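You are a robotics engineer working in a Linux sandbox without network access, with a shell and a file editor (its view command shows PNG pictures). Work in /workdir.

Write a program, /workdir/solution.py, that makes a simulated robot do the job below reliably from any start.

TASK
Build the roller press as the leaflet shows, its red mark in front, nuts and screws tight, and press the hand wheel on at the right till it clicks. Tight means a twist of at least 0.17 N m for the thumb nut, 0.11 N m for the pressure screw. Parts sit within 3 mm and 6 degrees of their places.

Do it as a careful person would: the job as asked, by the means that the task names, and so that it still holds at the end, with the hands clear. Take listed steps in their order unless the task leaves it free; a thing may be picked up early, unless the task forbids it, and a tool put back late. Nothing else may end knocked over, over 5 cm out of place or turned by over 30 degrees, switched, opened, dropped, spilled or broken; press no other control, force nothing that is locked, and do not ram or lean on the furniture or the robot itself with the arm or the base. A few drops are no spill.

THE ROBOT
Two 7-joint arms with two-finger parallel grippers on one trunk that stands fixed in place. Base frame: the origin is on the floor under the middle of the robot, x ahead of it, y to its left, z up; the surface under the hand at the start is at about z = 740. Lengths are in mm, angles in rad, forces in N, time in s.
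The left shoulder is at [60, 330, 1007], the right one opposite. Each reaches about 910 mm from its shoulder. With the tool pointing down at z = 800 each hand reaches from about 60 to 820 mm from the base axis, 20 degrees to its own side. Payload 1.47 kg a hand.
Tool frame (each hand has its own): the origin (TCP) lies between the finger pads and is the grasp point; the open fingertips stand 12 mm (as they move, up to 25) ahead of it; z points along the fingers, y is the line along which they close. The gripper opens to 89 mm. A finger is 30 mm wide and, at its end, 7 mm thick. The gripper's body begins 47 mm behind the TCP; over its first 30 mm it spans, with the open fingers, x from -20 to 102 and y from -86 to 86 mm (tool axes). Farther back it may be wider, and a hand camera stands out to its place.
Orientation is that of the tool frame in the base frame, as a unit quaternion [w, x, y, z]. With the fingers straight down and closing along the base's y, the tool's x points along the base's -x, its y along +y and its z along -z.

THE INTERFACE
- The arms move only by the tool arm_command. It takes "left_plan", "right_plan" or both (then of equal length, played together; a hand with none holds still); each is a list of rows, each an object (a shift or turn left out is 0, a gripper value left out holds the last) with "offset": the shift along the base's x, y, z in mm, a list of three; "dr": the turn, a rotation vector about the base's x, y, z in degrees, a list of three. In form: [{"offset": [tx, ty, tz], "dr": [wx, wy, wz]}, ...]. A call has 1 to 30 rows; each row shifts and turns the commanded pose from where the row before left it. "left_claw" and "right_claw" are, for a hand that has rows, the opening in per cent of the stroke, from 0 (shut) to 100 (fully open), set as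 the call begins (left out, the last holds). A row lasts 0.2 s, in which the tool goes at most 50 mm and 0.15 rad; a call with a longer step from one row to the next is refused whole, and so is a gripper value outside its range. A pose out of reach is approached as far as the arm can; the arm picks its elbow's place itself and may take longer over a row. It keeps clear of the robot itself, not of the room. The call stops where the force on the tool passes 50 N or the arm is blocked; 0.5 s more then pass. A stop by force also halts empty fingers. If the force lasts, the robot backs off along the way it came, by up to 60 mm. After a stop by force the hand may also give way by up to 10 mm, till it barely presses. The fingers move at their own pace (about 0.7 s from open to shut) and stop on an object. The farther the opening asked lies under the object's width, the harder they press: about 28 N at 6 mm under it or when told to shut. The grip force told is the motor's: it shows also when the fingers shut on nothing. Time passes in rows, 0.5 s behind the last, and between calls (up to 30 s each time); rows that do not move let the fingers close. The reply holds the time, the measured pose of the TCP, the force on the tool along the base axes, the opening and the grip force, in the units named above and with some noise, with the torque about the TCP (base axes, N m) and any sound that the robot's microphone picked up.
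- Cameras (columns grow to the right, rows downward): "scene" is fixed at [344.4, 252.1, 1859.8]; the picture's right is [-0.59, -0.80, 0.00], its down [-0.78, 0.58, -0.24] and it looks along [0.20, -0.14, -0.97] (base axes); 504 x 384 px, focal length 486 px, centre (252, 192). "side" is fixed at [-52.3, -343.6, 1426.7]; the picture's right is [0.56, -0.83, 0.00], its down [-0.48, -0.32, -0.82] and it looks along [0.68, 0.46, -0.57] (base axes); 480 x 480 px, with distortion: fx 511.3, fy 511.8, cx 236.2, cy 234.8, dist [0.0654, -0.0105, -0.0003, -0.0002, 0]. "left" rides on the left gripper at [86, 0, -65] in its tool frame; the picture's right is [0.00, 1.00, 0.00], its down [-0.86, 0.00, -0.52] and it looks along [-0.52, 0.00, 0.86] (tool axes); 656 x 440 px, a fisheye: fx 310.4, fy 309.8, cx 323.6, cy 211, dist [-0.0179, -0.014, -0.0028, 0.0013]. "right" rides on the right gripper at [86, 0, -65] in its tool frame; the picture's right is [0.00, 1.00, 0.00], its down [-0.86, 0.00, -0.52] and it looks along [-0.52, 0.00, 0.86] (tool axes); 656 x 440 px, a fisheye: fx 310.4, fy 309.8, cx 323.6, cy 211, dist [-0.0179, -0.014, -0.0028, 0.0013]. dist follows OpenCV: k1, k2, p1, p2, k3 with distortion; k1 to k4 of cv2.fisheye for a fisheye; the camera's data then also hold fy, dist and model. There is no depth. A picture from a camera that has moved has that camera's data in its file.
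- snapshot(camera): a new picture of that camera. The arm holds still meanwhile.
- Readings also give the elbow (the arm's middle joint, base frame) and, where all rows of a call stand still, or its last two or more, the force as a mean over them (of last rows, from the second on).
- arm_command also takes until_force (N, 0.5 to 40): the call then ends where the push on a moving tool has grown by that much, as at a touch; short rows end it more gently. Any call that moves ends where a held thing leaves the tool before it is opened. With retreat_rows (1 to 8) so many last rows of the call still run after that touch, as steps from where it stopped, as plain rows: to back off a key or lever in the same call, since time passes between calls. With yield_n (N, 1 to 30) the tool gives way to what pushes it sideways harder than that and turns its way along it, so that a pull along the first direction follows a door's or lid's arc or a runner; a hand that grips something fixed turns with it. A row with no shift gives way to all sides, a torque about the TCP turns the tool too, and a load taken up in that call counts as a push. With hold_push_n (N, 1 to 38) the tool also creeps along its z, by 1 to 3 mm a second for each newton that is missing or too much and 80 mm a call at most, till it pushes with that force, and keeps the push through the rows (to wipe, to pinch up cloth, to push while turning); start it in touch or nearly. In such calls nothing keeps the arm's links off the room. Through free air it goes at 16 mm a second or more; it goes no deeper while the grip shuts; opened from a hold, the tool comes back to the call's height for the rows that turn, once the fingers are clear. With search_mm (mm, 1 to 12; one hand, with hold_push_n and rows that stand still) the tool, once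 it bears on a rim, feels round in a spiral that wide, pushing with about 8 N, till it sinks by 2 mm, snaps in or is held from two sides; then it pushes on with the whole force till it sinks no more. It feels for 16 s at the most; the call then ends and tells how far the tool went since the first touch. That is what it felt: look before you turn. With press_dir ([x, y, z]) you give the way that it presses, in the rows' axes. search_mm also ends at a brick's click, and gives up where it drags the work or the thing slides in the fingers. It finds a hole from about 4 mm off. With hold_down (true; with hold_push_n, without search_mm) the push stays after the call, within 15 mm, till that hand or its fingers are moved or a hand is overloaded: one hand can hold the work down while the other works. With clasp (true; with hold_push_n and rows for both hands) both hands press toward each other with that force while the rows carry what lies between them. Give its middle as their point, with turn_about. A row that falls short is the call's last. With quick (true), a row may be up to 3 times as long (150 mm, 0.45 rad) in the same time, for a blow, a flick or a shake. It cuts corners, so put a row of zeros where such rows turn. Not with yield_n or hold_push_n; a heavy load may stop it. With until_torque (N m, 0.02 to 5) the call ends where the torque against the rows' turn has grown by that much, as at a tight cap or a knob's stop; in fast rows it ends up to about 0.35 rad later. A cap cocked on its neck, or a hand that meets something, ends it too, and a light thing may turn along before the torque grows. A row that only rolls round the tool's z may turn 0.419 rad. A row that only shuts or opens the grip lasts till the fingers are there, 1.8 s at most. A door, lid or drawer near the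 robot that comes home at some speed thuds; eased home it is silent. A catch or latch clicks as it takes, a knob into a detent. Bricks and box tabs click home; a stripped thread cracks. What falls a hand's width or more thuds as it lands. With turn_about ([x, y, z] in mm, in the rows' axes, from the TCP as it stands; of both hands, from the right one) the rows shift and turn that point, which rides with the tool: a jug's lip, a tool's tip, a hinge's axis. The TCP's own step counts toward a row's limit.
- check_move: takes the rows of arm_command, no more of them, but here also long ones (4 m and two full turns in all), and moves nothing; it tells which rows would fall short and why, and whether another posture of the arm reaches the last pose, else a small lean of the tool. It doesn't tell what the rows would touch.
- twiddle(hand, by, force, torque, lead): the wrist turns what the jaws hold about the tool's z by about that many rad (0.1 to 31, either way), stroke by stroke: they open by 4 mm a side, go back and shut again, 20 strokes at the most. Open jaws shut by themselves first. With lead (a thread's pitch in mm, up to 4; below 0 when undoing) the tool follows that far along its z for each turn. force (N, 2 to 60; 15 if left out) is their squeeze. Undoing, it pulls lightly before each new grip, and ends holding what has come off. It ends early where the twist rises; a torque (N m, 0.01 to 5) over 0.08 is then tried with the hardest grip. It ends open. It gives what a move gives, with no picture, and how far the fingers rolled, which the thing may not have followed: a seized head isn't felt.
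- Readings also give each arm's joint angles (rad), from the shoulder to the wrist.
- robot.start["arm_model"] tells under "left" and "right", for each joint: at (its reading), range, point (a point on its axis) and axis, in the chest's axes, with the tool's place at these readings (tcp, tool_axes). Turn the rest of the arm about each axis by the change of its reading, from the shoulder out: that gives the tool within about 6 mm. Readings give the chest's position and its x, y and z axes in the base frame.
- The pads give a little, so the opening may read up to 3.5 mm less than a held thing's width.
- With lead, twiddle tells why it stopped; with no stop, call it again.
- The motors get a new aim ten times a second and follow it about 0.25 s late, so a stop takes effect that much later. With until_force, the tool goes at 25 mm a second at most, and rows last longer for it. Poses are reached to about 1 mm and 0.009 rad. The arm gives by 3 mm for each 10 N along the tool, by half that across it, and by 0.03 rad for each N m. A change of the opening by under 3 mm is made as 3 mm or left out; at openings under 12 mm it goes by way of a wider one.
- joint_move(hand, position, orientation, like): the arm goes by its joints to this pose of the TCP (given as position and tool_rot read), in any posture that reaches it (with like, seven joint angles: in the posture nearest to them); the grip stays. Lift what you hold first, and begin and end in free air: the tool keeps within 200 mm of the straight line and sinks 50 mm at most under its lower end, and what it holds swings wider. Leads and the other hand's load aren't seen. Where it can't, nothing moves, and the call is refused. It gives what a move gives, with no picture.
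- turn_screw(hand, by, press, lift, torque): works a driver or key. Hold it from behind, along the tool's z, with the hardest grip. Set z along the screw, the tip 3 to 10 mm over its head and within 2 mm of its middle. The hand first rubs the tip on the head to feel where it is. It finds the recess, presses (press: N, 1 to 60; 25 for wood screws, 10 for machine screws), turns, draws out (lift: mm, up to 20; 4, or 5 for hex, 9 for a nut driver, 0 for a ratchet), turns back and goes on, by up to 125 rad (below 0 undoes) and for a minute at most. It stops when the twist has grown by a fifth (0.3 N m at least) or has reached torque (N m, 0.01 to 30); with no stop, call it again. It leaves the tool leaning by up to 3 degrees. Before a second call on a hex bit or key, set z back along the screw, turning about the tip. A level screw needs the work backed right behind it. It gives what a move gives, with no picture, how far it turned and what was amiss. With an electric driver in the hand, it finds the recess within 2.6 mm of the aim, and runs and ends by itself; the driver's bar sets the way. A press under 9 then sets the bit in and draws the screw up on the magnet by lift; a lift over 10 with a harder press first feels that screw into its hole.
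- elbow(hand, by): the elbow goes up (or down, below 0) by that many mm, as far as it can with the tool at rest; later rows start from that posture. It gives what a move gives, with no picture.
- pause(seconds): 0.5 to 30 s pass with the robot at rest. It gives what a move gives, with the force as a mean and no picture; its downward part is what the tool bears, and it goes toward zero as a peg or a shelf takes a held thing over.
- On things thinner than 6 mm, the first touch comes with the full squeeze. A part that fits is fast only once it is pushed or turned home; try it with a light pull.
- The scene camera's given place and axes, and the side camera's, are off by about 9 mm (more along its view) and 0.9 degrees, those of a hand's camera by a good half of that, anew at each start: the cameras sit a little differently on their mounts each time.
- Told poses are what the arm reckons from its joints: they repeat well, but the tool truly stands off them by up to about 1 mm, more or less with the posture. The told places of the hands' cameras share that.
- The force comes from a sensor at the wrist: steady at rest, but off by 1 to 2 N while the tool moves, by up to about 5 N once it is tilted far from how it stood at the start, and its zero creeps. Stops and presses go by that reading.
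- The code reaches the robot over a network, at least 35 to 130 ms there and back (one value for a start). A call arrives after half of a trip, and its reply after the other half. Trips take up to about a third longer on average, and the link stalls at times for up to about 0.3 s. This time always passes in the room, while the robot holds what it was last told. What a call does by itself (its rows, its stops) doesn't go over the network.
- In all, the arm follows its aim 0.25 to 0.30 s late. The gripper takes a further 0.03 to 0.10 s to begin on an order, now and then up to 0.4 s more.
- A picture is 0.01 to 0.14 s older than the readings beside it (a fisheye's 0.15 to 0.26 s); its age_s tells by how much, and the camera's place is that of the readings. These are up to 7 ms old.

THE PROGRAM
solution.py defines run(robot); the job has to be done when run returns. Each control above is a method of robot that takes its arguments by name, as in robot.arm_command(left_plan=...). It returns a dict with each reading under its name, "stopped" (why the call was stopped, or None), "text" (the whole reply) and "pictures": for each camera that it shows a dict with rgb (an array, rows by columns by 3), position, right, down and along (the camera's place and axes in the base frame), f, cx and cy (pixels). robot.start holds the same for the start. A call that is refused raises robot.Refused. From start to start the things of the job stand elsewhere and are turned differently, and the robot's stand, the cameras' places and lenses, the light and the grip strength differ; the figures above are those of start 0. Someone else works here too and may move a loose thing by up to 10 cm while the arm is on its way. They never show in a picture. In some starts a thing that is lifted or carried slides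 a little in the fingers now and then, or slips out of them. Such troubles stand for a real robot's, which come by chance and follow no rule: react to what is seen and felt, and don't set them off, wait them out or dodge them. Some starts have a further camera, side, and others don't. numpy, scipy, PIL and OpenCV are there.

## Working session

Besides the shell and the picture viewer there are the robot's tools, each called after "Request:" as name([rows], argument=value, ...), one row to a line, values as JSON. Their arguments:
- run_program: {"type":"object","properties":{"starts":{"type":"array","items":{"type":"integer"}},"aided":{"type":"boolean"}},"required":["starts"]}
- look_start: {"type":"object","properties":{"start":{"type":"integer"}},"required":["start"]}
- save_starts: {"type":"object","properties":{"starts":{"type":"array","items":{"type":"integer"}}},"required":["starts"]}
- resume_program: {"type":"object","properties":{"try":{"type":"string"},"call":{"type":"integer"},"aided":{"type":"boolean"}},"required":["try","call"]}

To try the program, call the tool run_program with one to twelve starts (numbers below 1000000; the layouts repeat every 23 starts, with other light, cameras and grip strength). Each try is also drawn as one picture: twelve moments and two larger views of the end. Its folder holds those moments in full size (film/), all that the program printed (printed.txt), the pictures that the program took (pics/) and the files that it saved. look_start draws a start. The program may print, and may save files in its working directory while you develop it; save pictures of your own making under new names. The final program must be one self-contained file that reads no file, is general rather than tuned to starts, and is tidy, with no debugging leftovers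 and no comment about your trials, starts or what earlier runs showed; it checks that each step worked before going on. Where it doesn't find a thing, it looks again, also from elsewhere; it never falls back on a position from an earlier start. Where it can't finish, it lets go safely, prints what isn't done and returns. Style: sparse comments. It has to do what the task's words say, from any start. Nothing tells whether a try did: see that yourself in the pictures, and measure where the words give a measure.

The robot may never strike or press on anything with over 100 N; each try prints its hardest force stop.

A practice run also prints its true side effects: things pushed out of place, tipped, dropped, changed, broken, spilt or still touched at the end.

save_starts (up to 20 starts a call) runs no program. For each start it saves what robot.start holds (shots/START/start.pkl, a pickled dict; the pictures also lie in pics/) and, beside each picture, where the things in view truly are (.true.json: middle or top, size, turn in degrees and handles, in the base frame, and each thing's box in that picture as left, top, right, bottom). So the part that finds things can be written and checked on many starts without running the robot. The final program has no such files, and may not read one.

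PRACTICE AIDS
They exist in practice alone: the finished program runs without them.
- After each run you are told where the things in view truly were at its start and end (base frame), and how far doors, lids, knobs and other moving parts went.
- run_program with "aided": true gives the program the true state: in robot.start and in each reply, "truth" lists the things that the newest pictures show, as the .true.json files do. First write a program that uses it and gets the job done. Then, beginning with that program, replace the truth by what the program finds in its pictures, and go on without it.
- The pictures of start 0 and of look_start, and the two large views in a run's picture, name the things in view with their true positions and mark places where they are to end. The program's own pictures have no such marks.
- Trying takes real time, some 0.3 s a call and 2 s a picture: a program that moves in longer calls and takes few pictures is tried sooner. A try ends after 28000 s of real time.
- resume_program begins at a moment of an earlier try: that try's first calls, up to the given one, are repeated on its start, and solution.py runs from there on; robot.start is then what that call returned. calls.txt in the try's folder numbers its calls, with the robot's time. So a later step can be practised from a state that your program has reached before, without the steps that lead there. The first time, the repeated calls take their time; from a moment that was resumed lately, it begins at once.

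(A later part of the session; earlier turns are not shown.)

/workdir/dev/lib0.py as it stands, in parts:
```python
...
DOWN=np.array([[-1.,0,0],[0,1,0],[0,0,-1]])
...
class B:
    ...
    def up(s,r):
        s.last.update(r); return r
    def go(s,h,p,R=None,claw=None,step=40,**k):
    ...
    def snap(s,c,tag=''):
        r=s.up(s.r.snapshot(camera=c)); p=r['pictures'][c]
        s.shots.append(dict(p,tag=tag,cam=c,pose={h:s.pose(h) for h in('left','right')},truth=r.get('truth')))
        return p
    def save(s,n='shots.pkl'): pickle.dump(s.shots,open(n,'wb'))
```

View /workdir/m0.png

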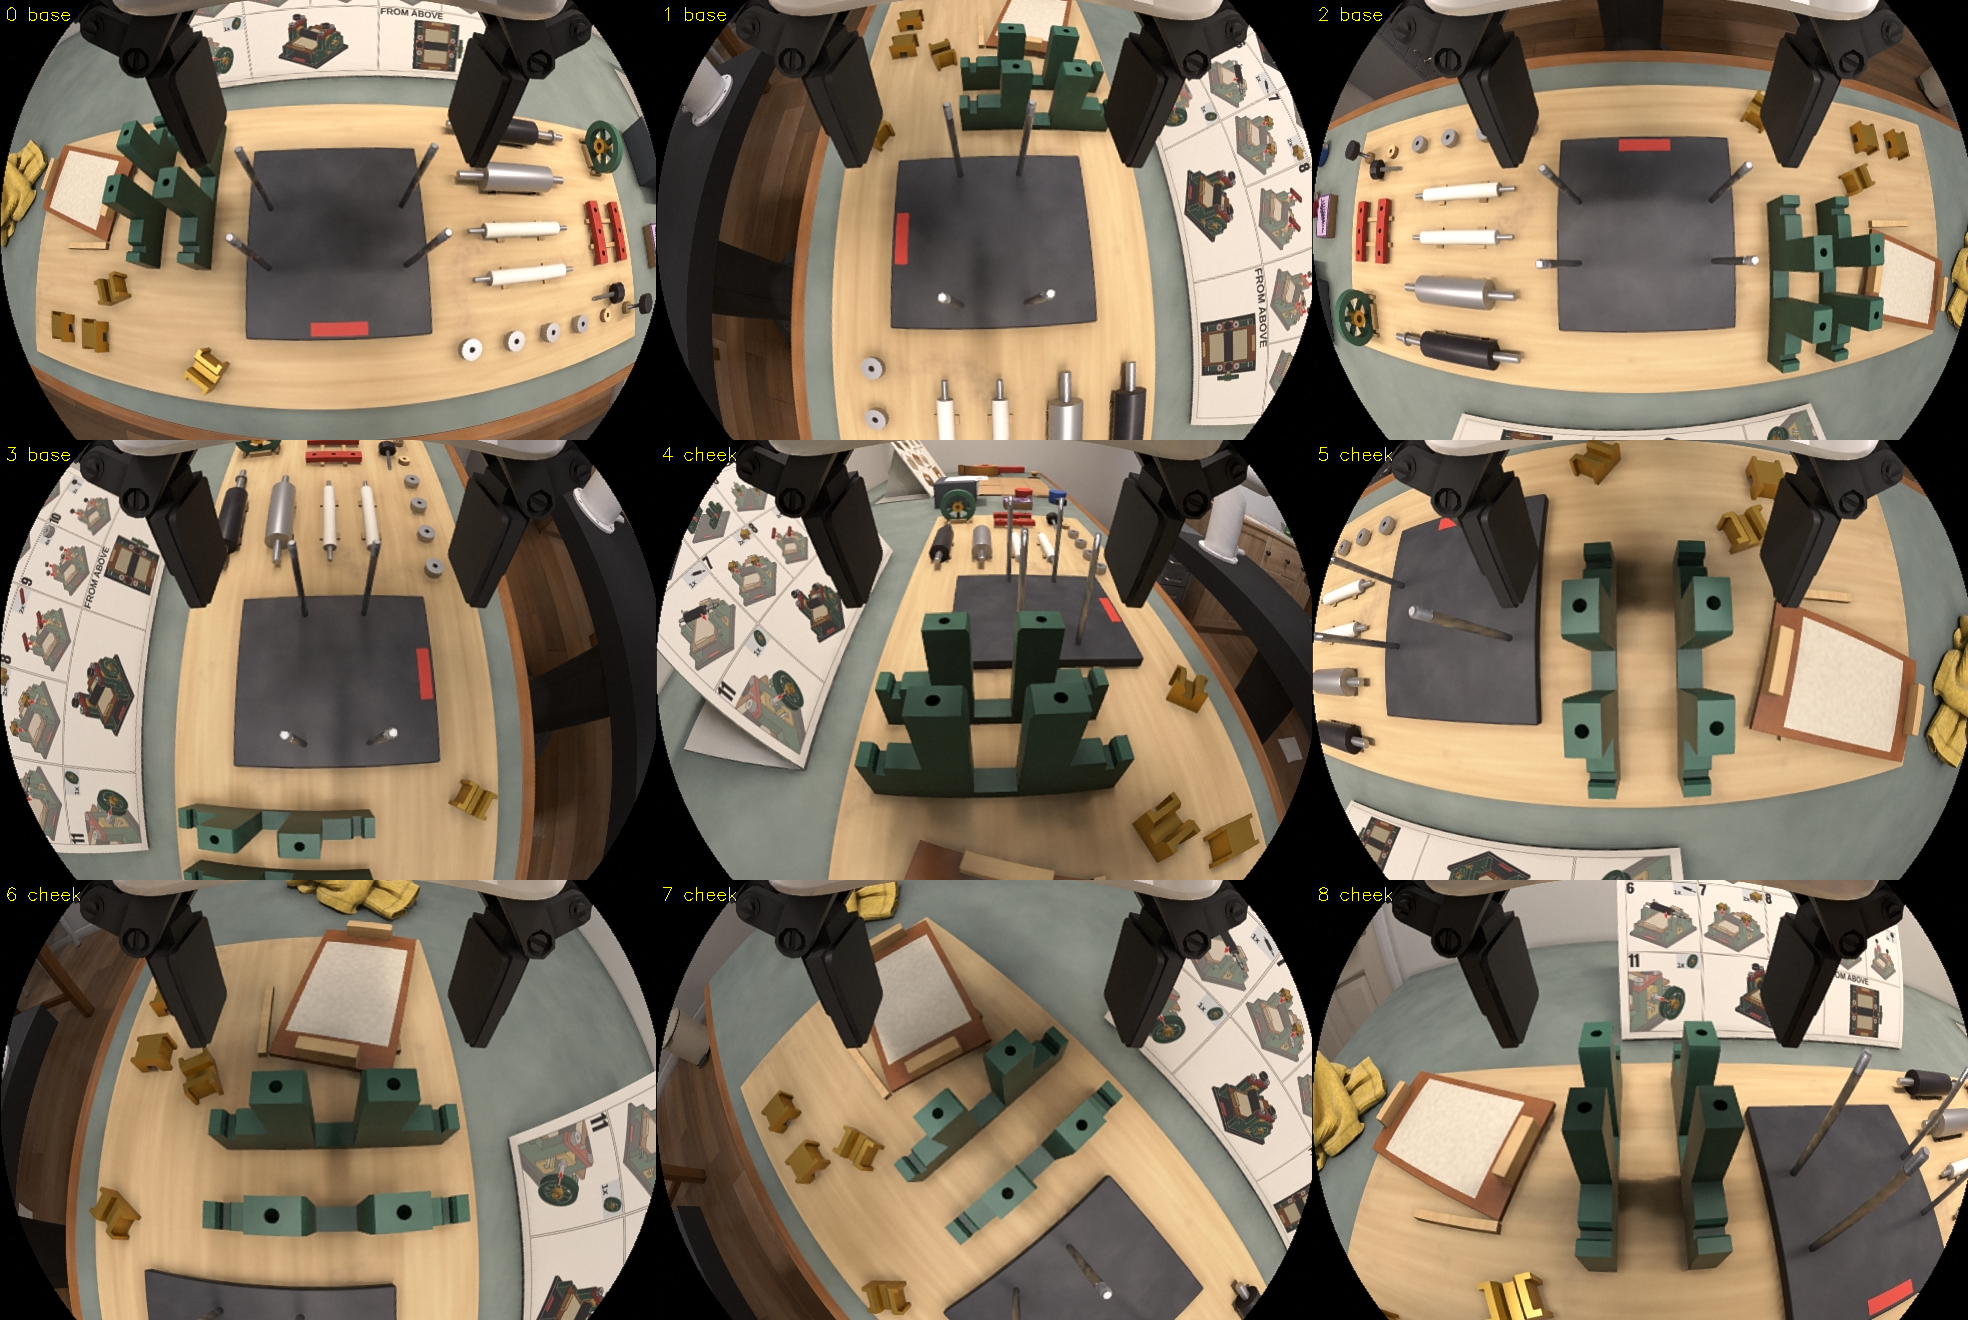

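View /workdir/m1.png

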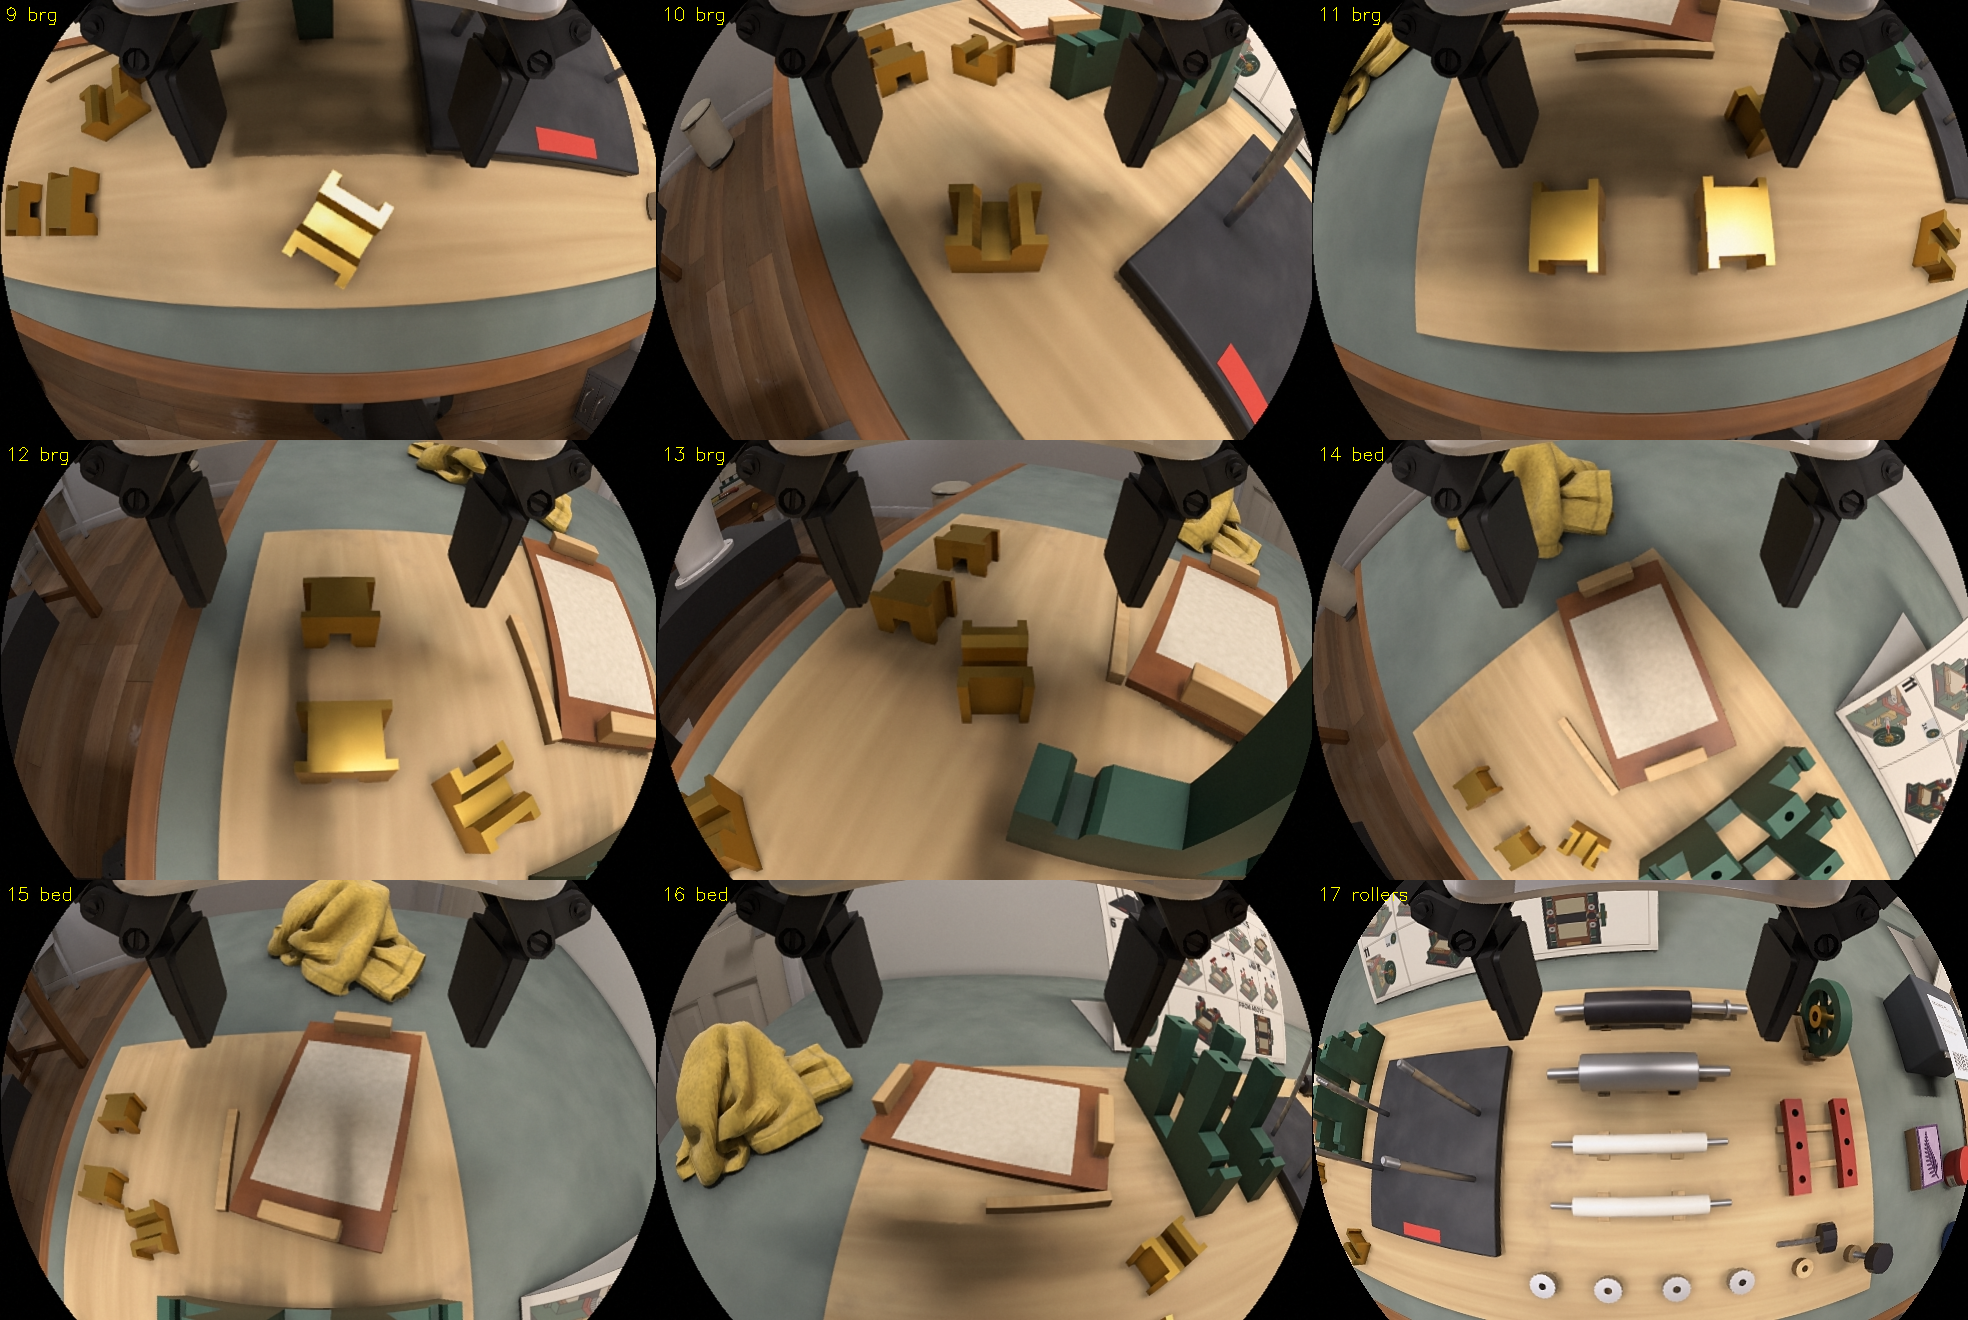

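View /workdir/m2.png

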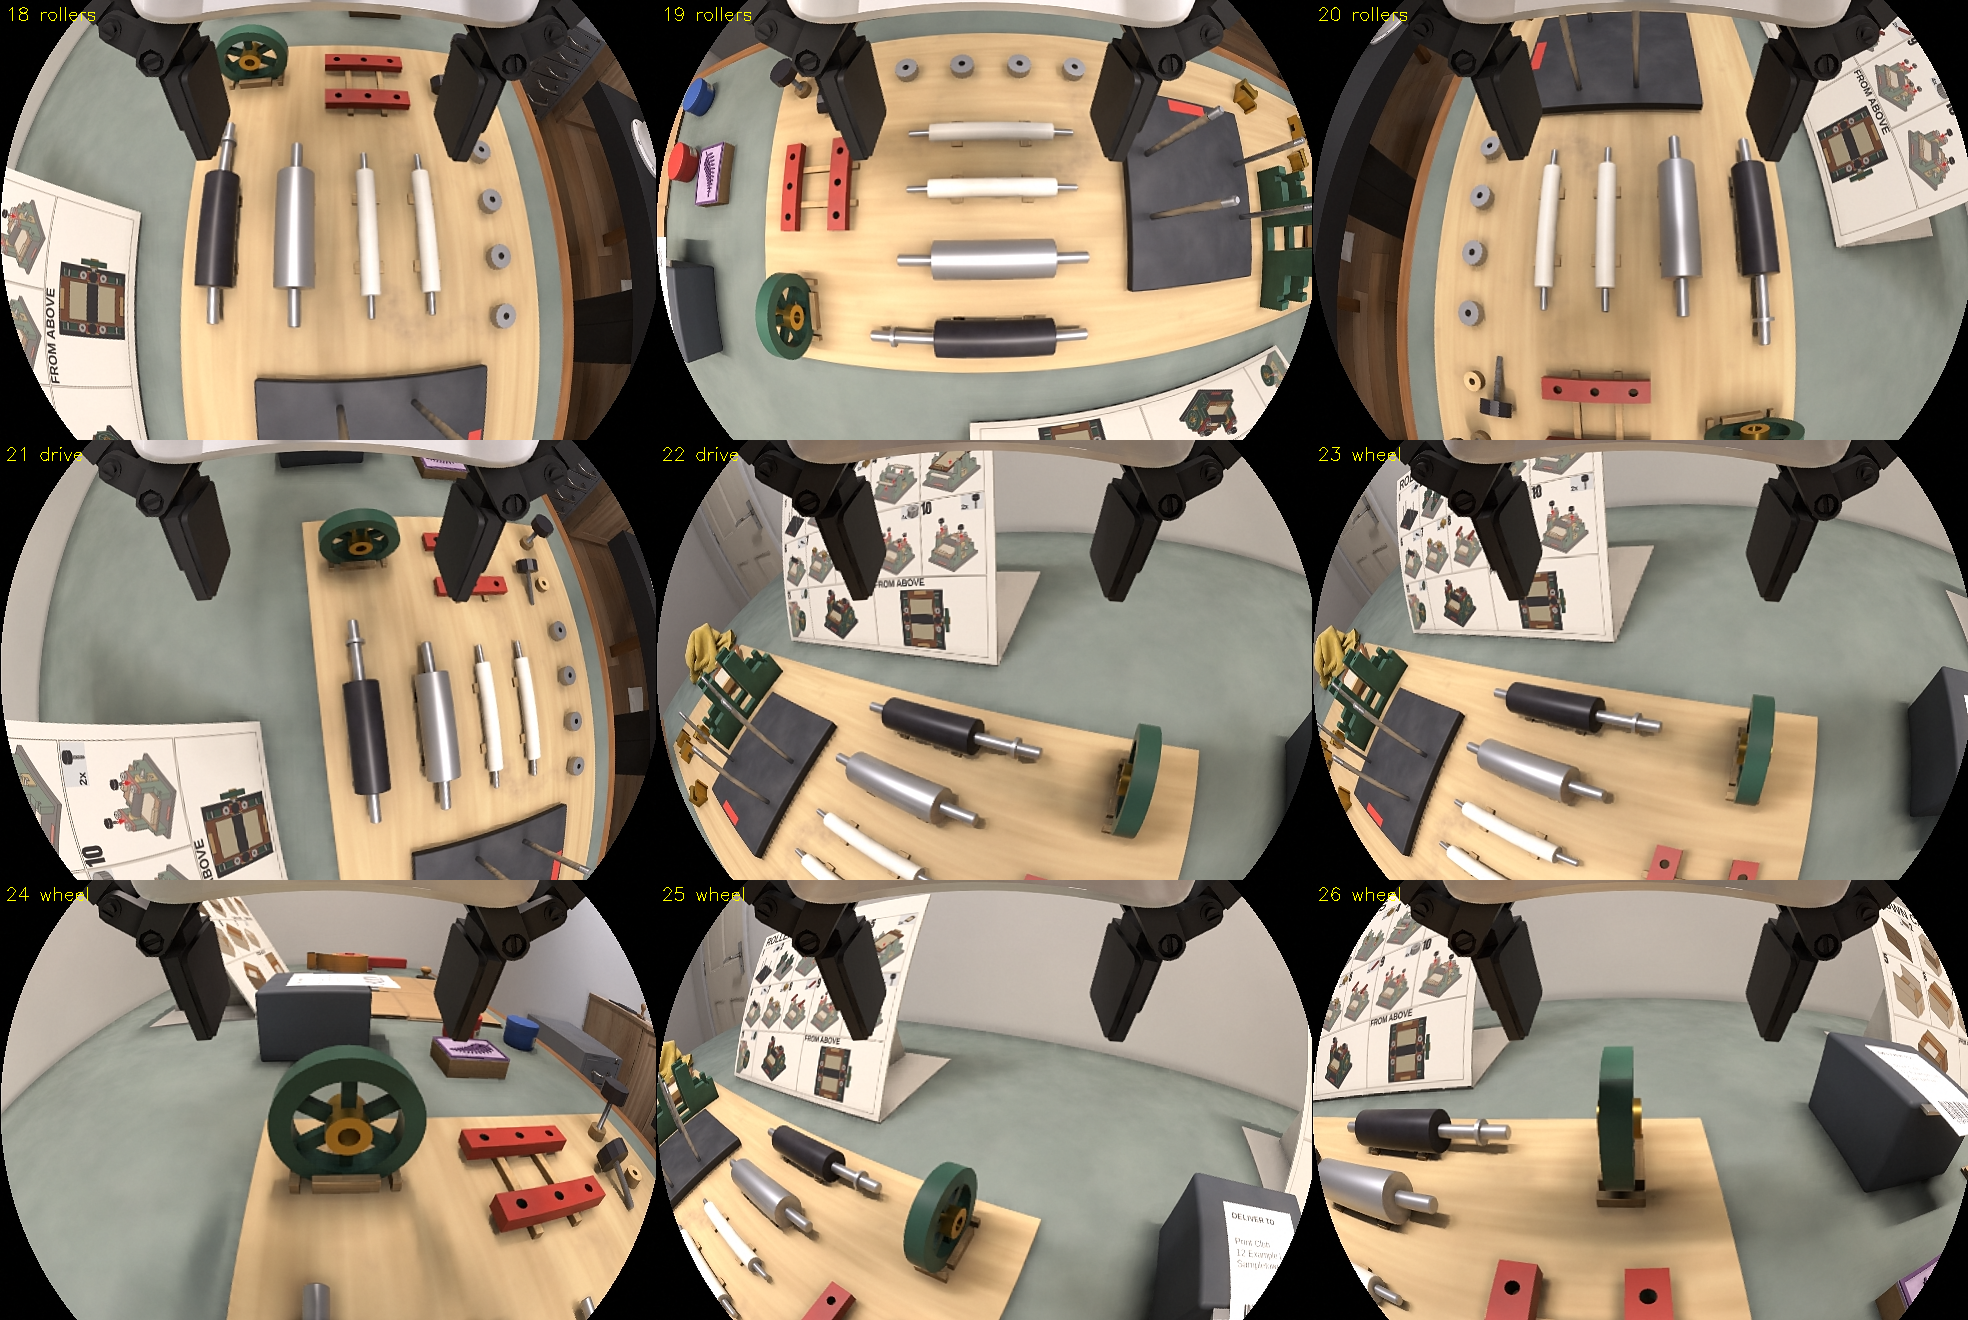

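View /workdir/m3.png

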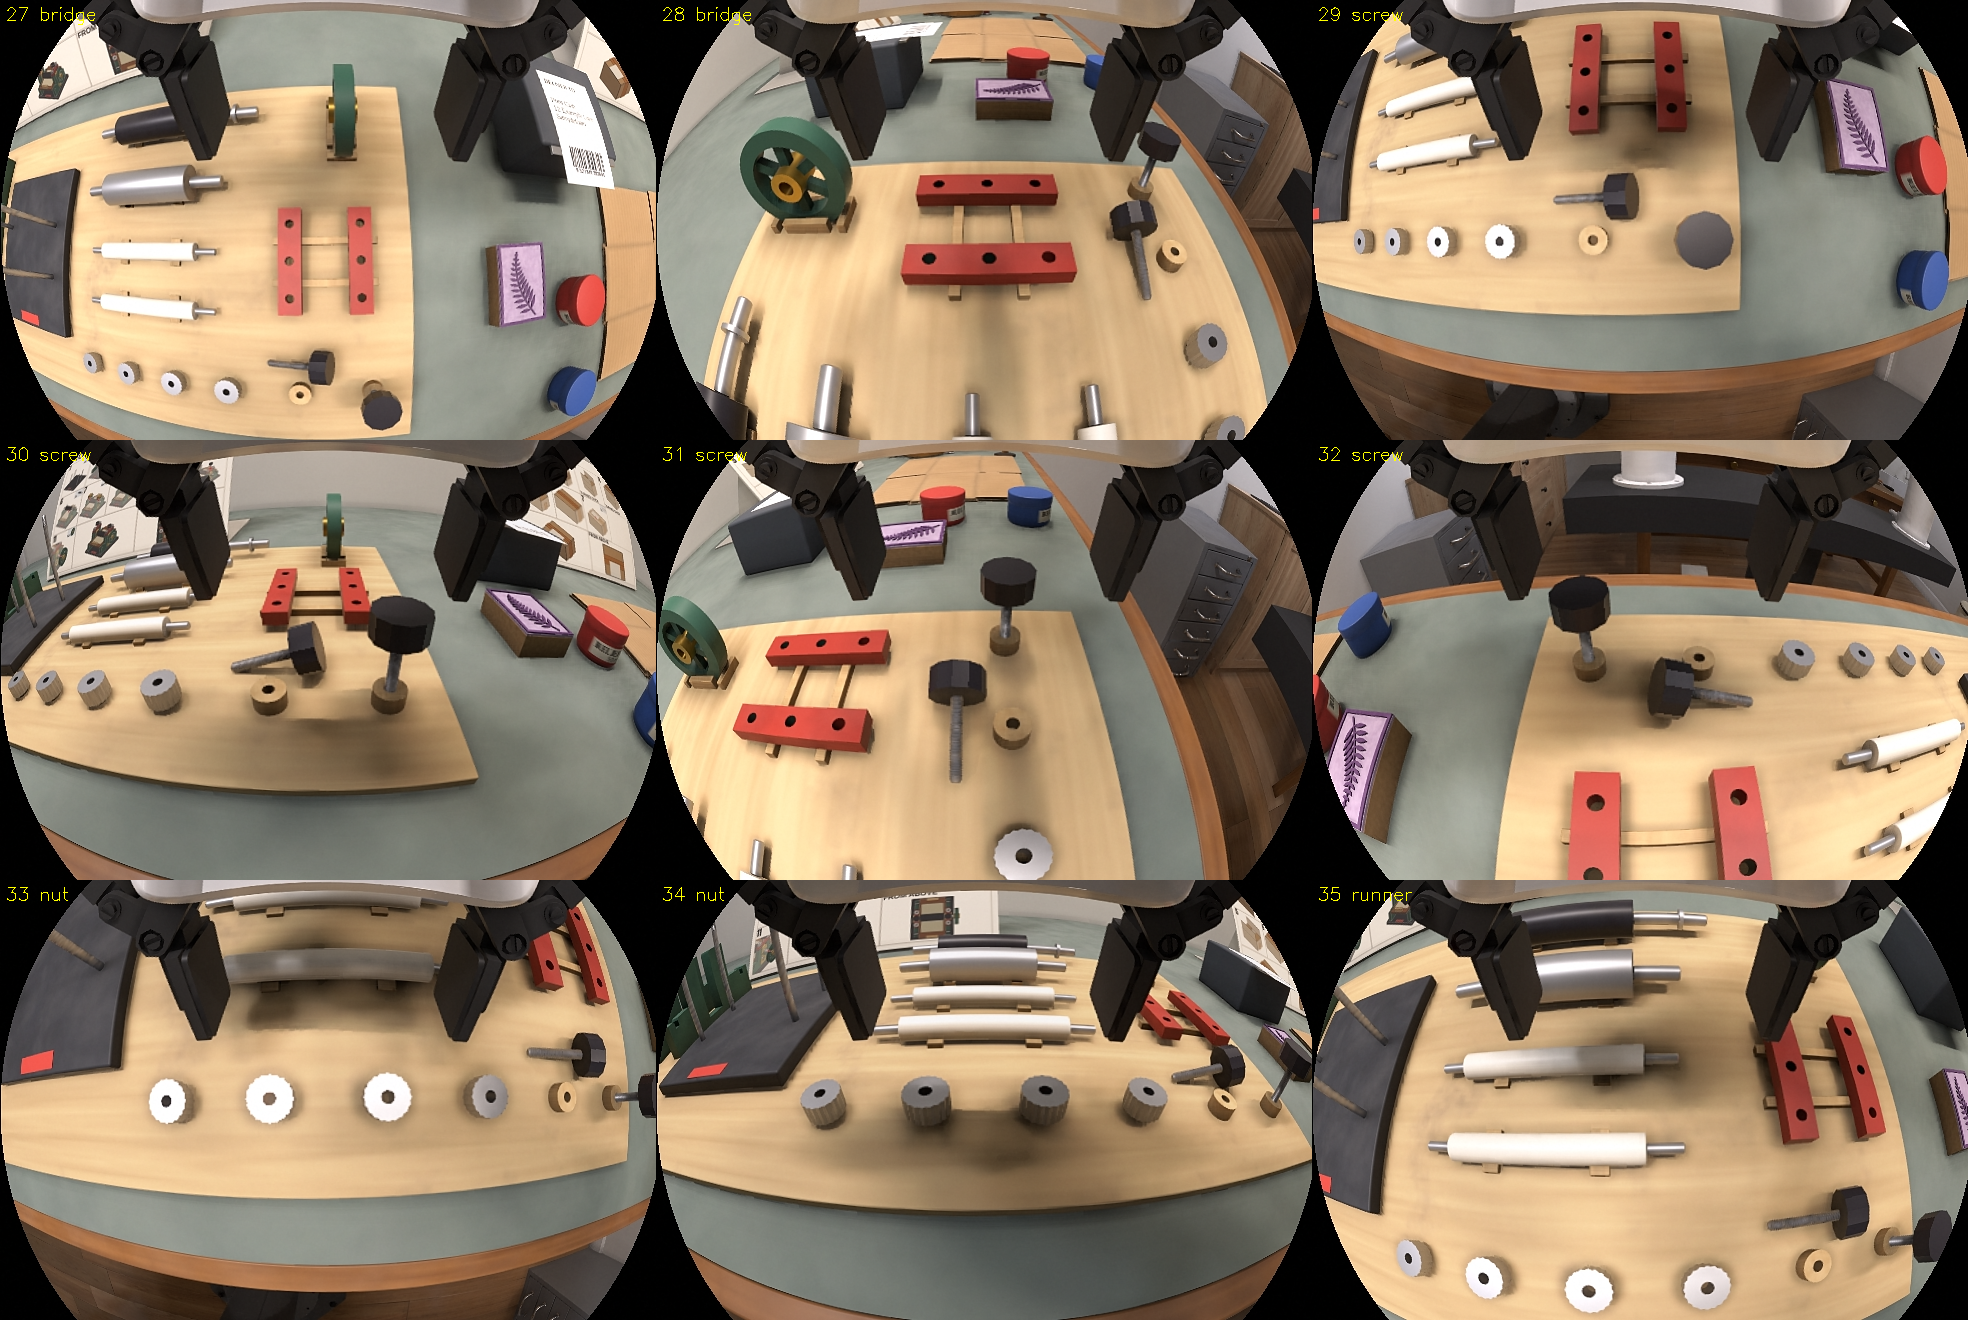

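```bash
cd /workdir; python3 -c "
import pickle,numpy as np
np.set_printoptions(precision=4,suppress=True,linewidth=150)
S=pickle.load(open('runs/006_start15/shots.pkl','rb'))
seen={}
for i,s in enumerate(S):
    p,R=s['pose'][s['cam']]
    if i%4==0: print(i,s['cam'],np.round(R.T@(s['position']-p),2),R.T@s['along'],R.T@s['right'])
    for t in s['truth'] or []:
        seen[(t['name'],tuple(t['centre']))]=t
for k,t in seen.items():
    if k[0] not in('brass bearing','side cheek','thin runner','red bridge'):print(t)
"; grep -n "err" runs/006_start15/printed.txt | awk '{print}' | python3 -c "
import sys,re,numpy as np
for l in sys.stdin:
    m=re.findall(r'\[([^\]]*)\]',l)
    e=np.array(m[1].split(),float);r=np.array(m[2].split(),float)
    if abs(e).max()>2.5 or abs(r).max()>1: print(l.strip())
"
```

```text
0 left [ 86.52  -0.2  -64.85] [-0.515  -0.0012  0.8572] [0.0001 1.     0.0013]
4 left [ 86.59  -0.25 -65.26] [-0.5194 -0.0007  0.8546] [-0.0002  1.      0.0008]
8 left [ 86.34  -0.03 -65.56] [-0.5163 -0.0003  0.8564] [0.0005 1.     0.0006]
12 left [ 86.49   0.33 -65.48] [-0.5174  0.0019  0.8557] [ 0.0021  1.     -0.001 ]
16 left [ 86.08  -0.21 -65.77] [-0.5148  0.0014  0.8574] [ 0.0011  1.     -0.001 ]
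20 right [ 86.42   0.39 -64.38] [-0.5175  0.0005  0.8557] [0.0009 1.     0.    ]
24 right [ 86.26  -0.94 -64.56] [-0.5176  0.0012  0.8556] [0.0023 1.     0.    ]
28 right [ 86.44  -0.49 -64.45] [-0.5188 -0.0009  0.8548] [0.0011 1.     0.0017]
32 right [ 85.69  -0.14 -64.18] [-0.5174  0.0021  0.8558] [ 0.0002  1.     -0.0023]
36 right [ 87.09  -0.24 -64.7 ] [-0.5166  0.0016  0.8563] [ 0.0023  1.     -0.0004]
{'name': 'press base', 'centre': [623.0, 38.0, 809.0], 'size': [170.0, 190.0, 126.0], 'yaw': -89.0, 'tilt': 0, 'foot_top_z': [746.0, 872.0]}
{'name': 'bed roller', 'centre': [689.0, -166.0, 762.0], 'size': [32.0, 32.0, 154.0], 'yaw': -179.0, 'tilt': 90, 'foot_top_z': [746.0, 778.0]}
{'name': 'drive roller', 'centre': [754.0, -179.0, 762.0], 'size': [32.0, 32.0, 181.0], 'yaw': -179.0, 'tilt': 90, 'foot_top_z': [746.0, 778.0]}
{'name': 'sliding bed', 'centre': [693.0, 383.0, 762.0], 'size': [105.0, 184.0, 22.0], 'yaw': 164.0, 'tilt': 6, 'foot_top_z': [746.0, 779.0]}
{'name': 'thumb nut', 'centre': [510.0, -89.0, 753.0], 'size': [22.0, 22.0, 14.0], 'yaw': -89.0, 'tilt': 0, 'foot_top_z': [746.0, 760.0]}
{'name': 'thumb nut', 'centre': [511.0, -142.0, 753.0], 'size': [22.0, 22.0, 14.0], 'yaw': -89.0, 'tilt': 0, 'foot_top_z': [746.0, 760.0]}
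31:go left [716.1 205.  930. ] err [-22.9  21.    0.1] [ 9.39 -9.46 50.72] t 45.5 []
32:go left [716.1 205.  880. ] err [-24.3  21.6  48.6] [ 9.26 -9.14 50.24] t 47.1 []
33:go left [716.1 205.  880. ] err [-25.   22.5  47.4] [ 9.22 -9.14 49.18] t 48.0 []
59:go left [707.5 383.  930. ] err [-4.3 -3.4 -1.8] [0.74 0.06 1.96] t 86.1 []
60:go left [707.5 383.  930. ] err [-4.7 -2.5 -0.3] [ 0.66 -0.52 55.98] t 86.9 []
61:go left [707.5 383.  895.2] err [-5.7 -3.2 33.4] [ 0.73 -0.48 54.93] t 87.8 []
62:go left [707.5 383.  895.2] err [-6.2 -2.7 33.4] [ 0.59 -0.56 54.02] t 88.6 []
90:go right [ 779.7 -240.   930. ] err [-1.8  0.8  1.7] [ 0.09 -0.07 -8.  ] t 134.3 []
91:go right [ 779.7 -240.   930. ] err [-2.2  0.   0.8] [  0.22  -0.1  -97.28] t 135.2 []
92:go right [ 779.7 -240.   840. ] err [-2.8  0.2 89.8] [  0.35  -0.11 -96.31] t 136.2 []
93:go right [ 779.7 -240.   840. ] err [-3.2  0.7 88.4] [  0.59  -0.24 -95.44] t 137.0 []
95:go right [ 742.8 -280.6  930. ] err [ 9.6 11.9  0.4] [  3.59  15.91 -44.02] t 142.0 []
96:go right [ 742.8 -280.6  840. ] err [ 9.7 11.9 90.3] [  3.59  15.91 -44.02] t 143.0 []
97:go right [ 742.8 -280.6  840. ] err [ 9.7 11.9 90.2] [  3.59  15.91 -44.02] t 143.8 []
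99:go right [ 779.2 -355.   930. ] err [-23.8  71.6   0.7] [ 16.65 -24.23  16.07] t 145.8 []
100:go right [ 779.2 -355.   850. ] err [-24.8  69.6  77.7] [ 15.71 -23.68  15.51] t 146.6 []
101:go right [ 779.2 -355.   850. ] err [-24.4  66.5  74.7] [ 15.22 -22.77  14.86] t 147.4 []
108:go right [ 745.1 -373.4  930. ] err [0.2 0.8 0.1] [  0.16  -0.1  -50.74] t 159.5 []
109:go right [ 745.1 -373.4  851.2] err [ 0.3  1.  79.1] [  0.09  -0.15 -50.87] t 160.3 []
110:go right [ 745.1 -373.4  851.2] err [ 0.3  1.  79. ] [  0.18  -0.08 -50.85] t 161.1 []
116:go right [ 664.1 -330.   930. ] err [13.9 -6.4  1.1] [ -0.06 -13.51  -0.22] t 168.4 []
117:go right [ 664.1 -330.   830. ] err [ 9.  -3.8 79.6] [  0.19 -10.85  -0.17] t 169.2 []
118:go right [ 664.1 -330.   830. ] err [ 6.2 -4.3 69.2] [ 0.08 -9.57 -0.14] t 170.2 []
119:go right [ 670.3 -334.3  930. ] err [ -1.   -0.2 -20.8] [-0.02 -0.45 -0.11] t 171.3 []
```

```bash
cd /workdir; cat dev/lib0.py > solution.py; cat >> solution.py <<'E'
def run(robot):
    np.set_printoptions(precision=4,suppress=True,linewidth=150)
    b=B(robot)
    def show(t,r): print(t,r['time_s'],r['left_position'],r['left_tool_rot'],r['left_contact_force'],r['left_joint angles'])
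    r=b.go('left',[550,300,950],DOWN)
    print(list(r))
    for i in range(3): show('pause',robot.pause(seconds=0.5))
    for i in range(3):
        r=robot.snapshot(camera='left');p=r['pictures']['left'];print('snap',list(r) if i==0 else '',r.get('left_position'),p['position'],p['along'],p['right'])
    for i in range(4): show('zero',robot.arm_command(left_plan=[{}]))
    for i in range(6): show('x+1',robot.arm_command(left_plan=[{'offset':[1,0,0]}]))
    for i in range(6): show('y+.3',robot.arm_command(left_plan=[{'offset':[0,.3,0]}]))
    for i in range(4):
        show('+50',robot.arm_command(left_plan=[{'offset':[25,25,-25]}]*2))
        show('pause',robot.pause(seconds=0.5))
        r=robot.snapshot(camera='left');p=r['pictures']['left'];print('snap',r.get('left_position'),p['position'],p['along'],p['right'])
        show('-50',robot.arm_command(left_plan=[{'offset':[-25,-25,25]}]*2))
    print(robot.check_move(left_plan=[{'offset':[400,0,0]}]))
    print(robot.check_move(left_plan=[{'offset':[100,0,0],'dr':[0,0,170]}]))
    for c in (100,80,60,50,40,30,20,10,0,100):
        r=robot.arm_command(left_plan=[{}],left_claw=c); print(c,r['time_s'],r['left_width'],r['left_finger_force']); b.up(r); b.snap('left',str(r['left_width']))
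    b.save()
E
```

```text
(no output)
```

Request:
run_program(starts=[15])

```text
start 15: the program ran to its end; ended at 48 s after 61 calls; force stops 0; side effects: none; picture: runs/007_start15/film.png
truly, at the start (base frame, mm): press base middle [623.0, 38.0, 809.0], turned -89.0 degrees; bed roller middle [689.0, -166.0, 762.0], turned -179.0 degrees; drive roller middle [754.0, -179.0, 762.0], turned -179.0 degrees; side cheek middle [676.0, 174.0, 792.0], turned -89.0 degrees; thin runner middle [630.0, -167.0, 754.0], turned -179.0 degrees; brass bearing middle [492.0, 161.0, 758.0], turned 58.0 degrees; brass bearing middle [506.0, 312.0, 758.0], turned -89.0 degrees; red bridge middle [624.0, -302.0, 757.0], turned -89.0 degrees; side cheek middle [675.0, 236.0, 792.0], turned -89.0 degrees; thin runner middle [580.0, -168.0, 754.0], turned -179.0 degrees; brass bearing middle [563.0, 285.0, 758.0], turned 23.0 degrees; brass bearing middle [505.0, 380.0, 758.0], turned -89.0 degrees; red bridge middle [625.0, -357.0, 757.0], turned -89.0 degrees; sliding bed middle [693.0, 383.0, 762.0], turned 164.0 degrees; thumb nut middle [510.0, -89.0, 753.0], turned -89.0 degrees; thumb nut middle [511.0, -142.0, 753.0], turned -89.0 degrees
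truly, at the end (base frame, mm): press base middle [623.0, 38.0, 809.0], turned -89.0 degrees; bed roller middle [689.0, -166.0, 762.0], turned -179.0 degrees; drive roller middle [754.0, -179.0, 762.0], turned -179.0 degrees; side cheek middle [676.0, 174.0, 792.0], turned -89.0 degrees; thin runner middle [630.0, -167.0, 754.0], turned -179.0 degrees; brass bearing middle [492.0, 161.0, 758.0], turned 58.0 degrees; brass bearing middle [506.0, 312.0, 758.0], turned -89.0 degrees; red bridge middle [624.0, -302.0, 757.0], turned -89.0 degrees; side cheek middle [675.0, 236.0, 792.0], turned -89.0 degrees; thin runner middle [580.0, -168.0, 754.0], turned -179.0 degrees; brass bearing middle [563.0, 285.0, 758.0], turned 23.0 degrees; brass bearing middle [505.0, 380.0, 758.0], turned -89.0 degrees; red bridge middle [625.0, -357.0, 757.0], turned -89.0 degrees; sliding bed middle [693.0, 383.0, 762.0], turned 164.0 degrees; thumb nut middle [510.0, -89.0, 753.0], turned -89.0 degrees; thumb nut middle [511.0, -142.0, 753.0], turned -89.0 degrees
606.1, 351.6, 899.5] [-0.001, -0.001, 1.0, -0.001] [-0.4, 0.3, -0.1] [-0.447, 0.351, 0.456, 1.827, -0.178, 1.005, -3.058]
pause 21.6 [606.1, 351.7, 899.7] [0.0, -0.001, 1.0, 0.0] [-0.3, 0.3, 0.0] [-0.445, 0.349, 0.456, 1.829, -0.178, 1.004, -3.058]
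snap None [519.7 351.7 965. ] [ 0.5166  0.0004 -0.8562] [-0.0029  1.     -0.0012]
-50 22.7 [555.8, 302.1, 948.5] [0.0, -0.002, 1.0, 0.001] [-0.7, 0.3, -0.5] [-0.438, 0.12, 0.515, 1.969, -0.068, 1.066, -3.032]
+50 24.5 [605.7, 351.1, 900.3] [0.0, -0.001, 1.0, 0.0] [-0.5, 0.0, -0.2] [-0.445, 0.347, 0.456, 1.831, -0.178, 1.004, -3.056]
pause 25.6 [605.7, 351.2, 900.2] [0.0, -0.001, 1.0, 0.0] [-0.5, -0.1, -0.3] [-0.445, 0.347, 0.456, 1.831, -0.178, 1.004, -3.056]
snap None [519.1 350.9 965.7] [ 0.5164  0.0005 -0.8563] [-0.0028  1.     -0.0011]
-50 27.5 [556.4, 302.9, 949.1] [0.0, -0.001, 1.0, 0.0] [-0.4, 0.0, 0.1] [-0.438, 0.122, 0.515, 1.965, -0.068, 1.07, -3.033]
+50 29.3 [606.4, 351.5, 900.2] [0.0, -0.001, 1.0, 0.0] [-0.6, 0.1, -0.2] [-0.445, 0.349, 0.456, 1.827, -0.18, 1.005, -3.058]
pause 30.3 [606.4, 351.5, 900.2] [0.0, -0.001, 1.0, 0.0] [-0.5, 0.1, -0.1] [-0.445, 0.349, 0.456, 1.827, -0.178, 1.005, -3.058]
snap None [519.9 351.5 965.5] [ 0.5166  0.0001 -0.8563] [-0.0027  1.     -0.0014]
-50 31.4 [555.6, 301.5, 949.0] [0.0, -0.002, 1.0, 0.001] [-0.5, -0.2, -0.7] [-0.436, 0.119, 0.515, 1.969, -0.068, 1.07, -3.03]
+50 32.7 [605.8, 351.8, 900.0] [-0.001, -0.001, 1.0, -0.001] [-0.3, -0.1, -0.4] [-0.447, 0.349, 0.456, 1.827, -0.178, 1.007, -3.058]
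pause 33.8 [606.1, 351.3, 900.9] [0.0, -0.001, 1.0, 0.0] [-0.5, 0.0, -0.1] [-0.445, 0.347, 0.456, 1.829, -0.178, 1.005, -3.058]
snap None [519.4 351.5 966. ] [ 0.5166  0.0002 -0.8563] [-0.0027  1.     -0.0014]
-50 35.7 [556.8, 302.5, 949.5] [0.001, -0.001, 1.0, 0.0] [-0.5, -0.5, -0.4] [-0.438, 0.122, 0.515, 1.963, -0.068, 1.07, -3.033]
{'stopped': None, 'text': 'left hand would fall short: row 1 (row 1: joint 7 at its end (1 is at the shoulder); short by 200.0 mm and 0.0 rad; no clear posture reaches the last pose from here)', 'left hand would fall short': 'row 1 (row 1: joint 7 at its end (1 is at the shoulder); short by 200.0 mm and 0.0 rad; no clear posture reaches the last pose from here)', 'pictures': {}}
{'stopped': None, 'text': 'every row is in reach', 'every row is in reach': '', 'pictures': {}}
100 36.7 88.7 0.1
80 38.0 70.7 0.1
60 39.1 52.7 0.0
50 40.2 45.0 0.1
40 41.5 36.0 0.1
30 42.6 26.7 0.1
20 43.7 18.0 0.2
10 44.8 8.1 0.0
0 46.0 0.0 22.6
100 47.5 88.7 0.0
```

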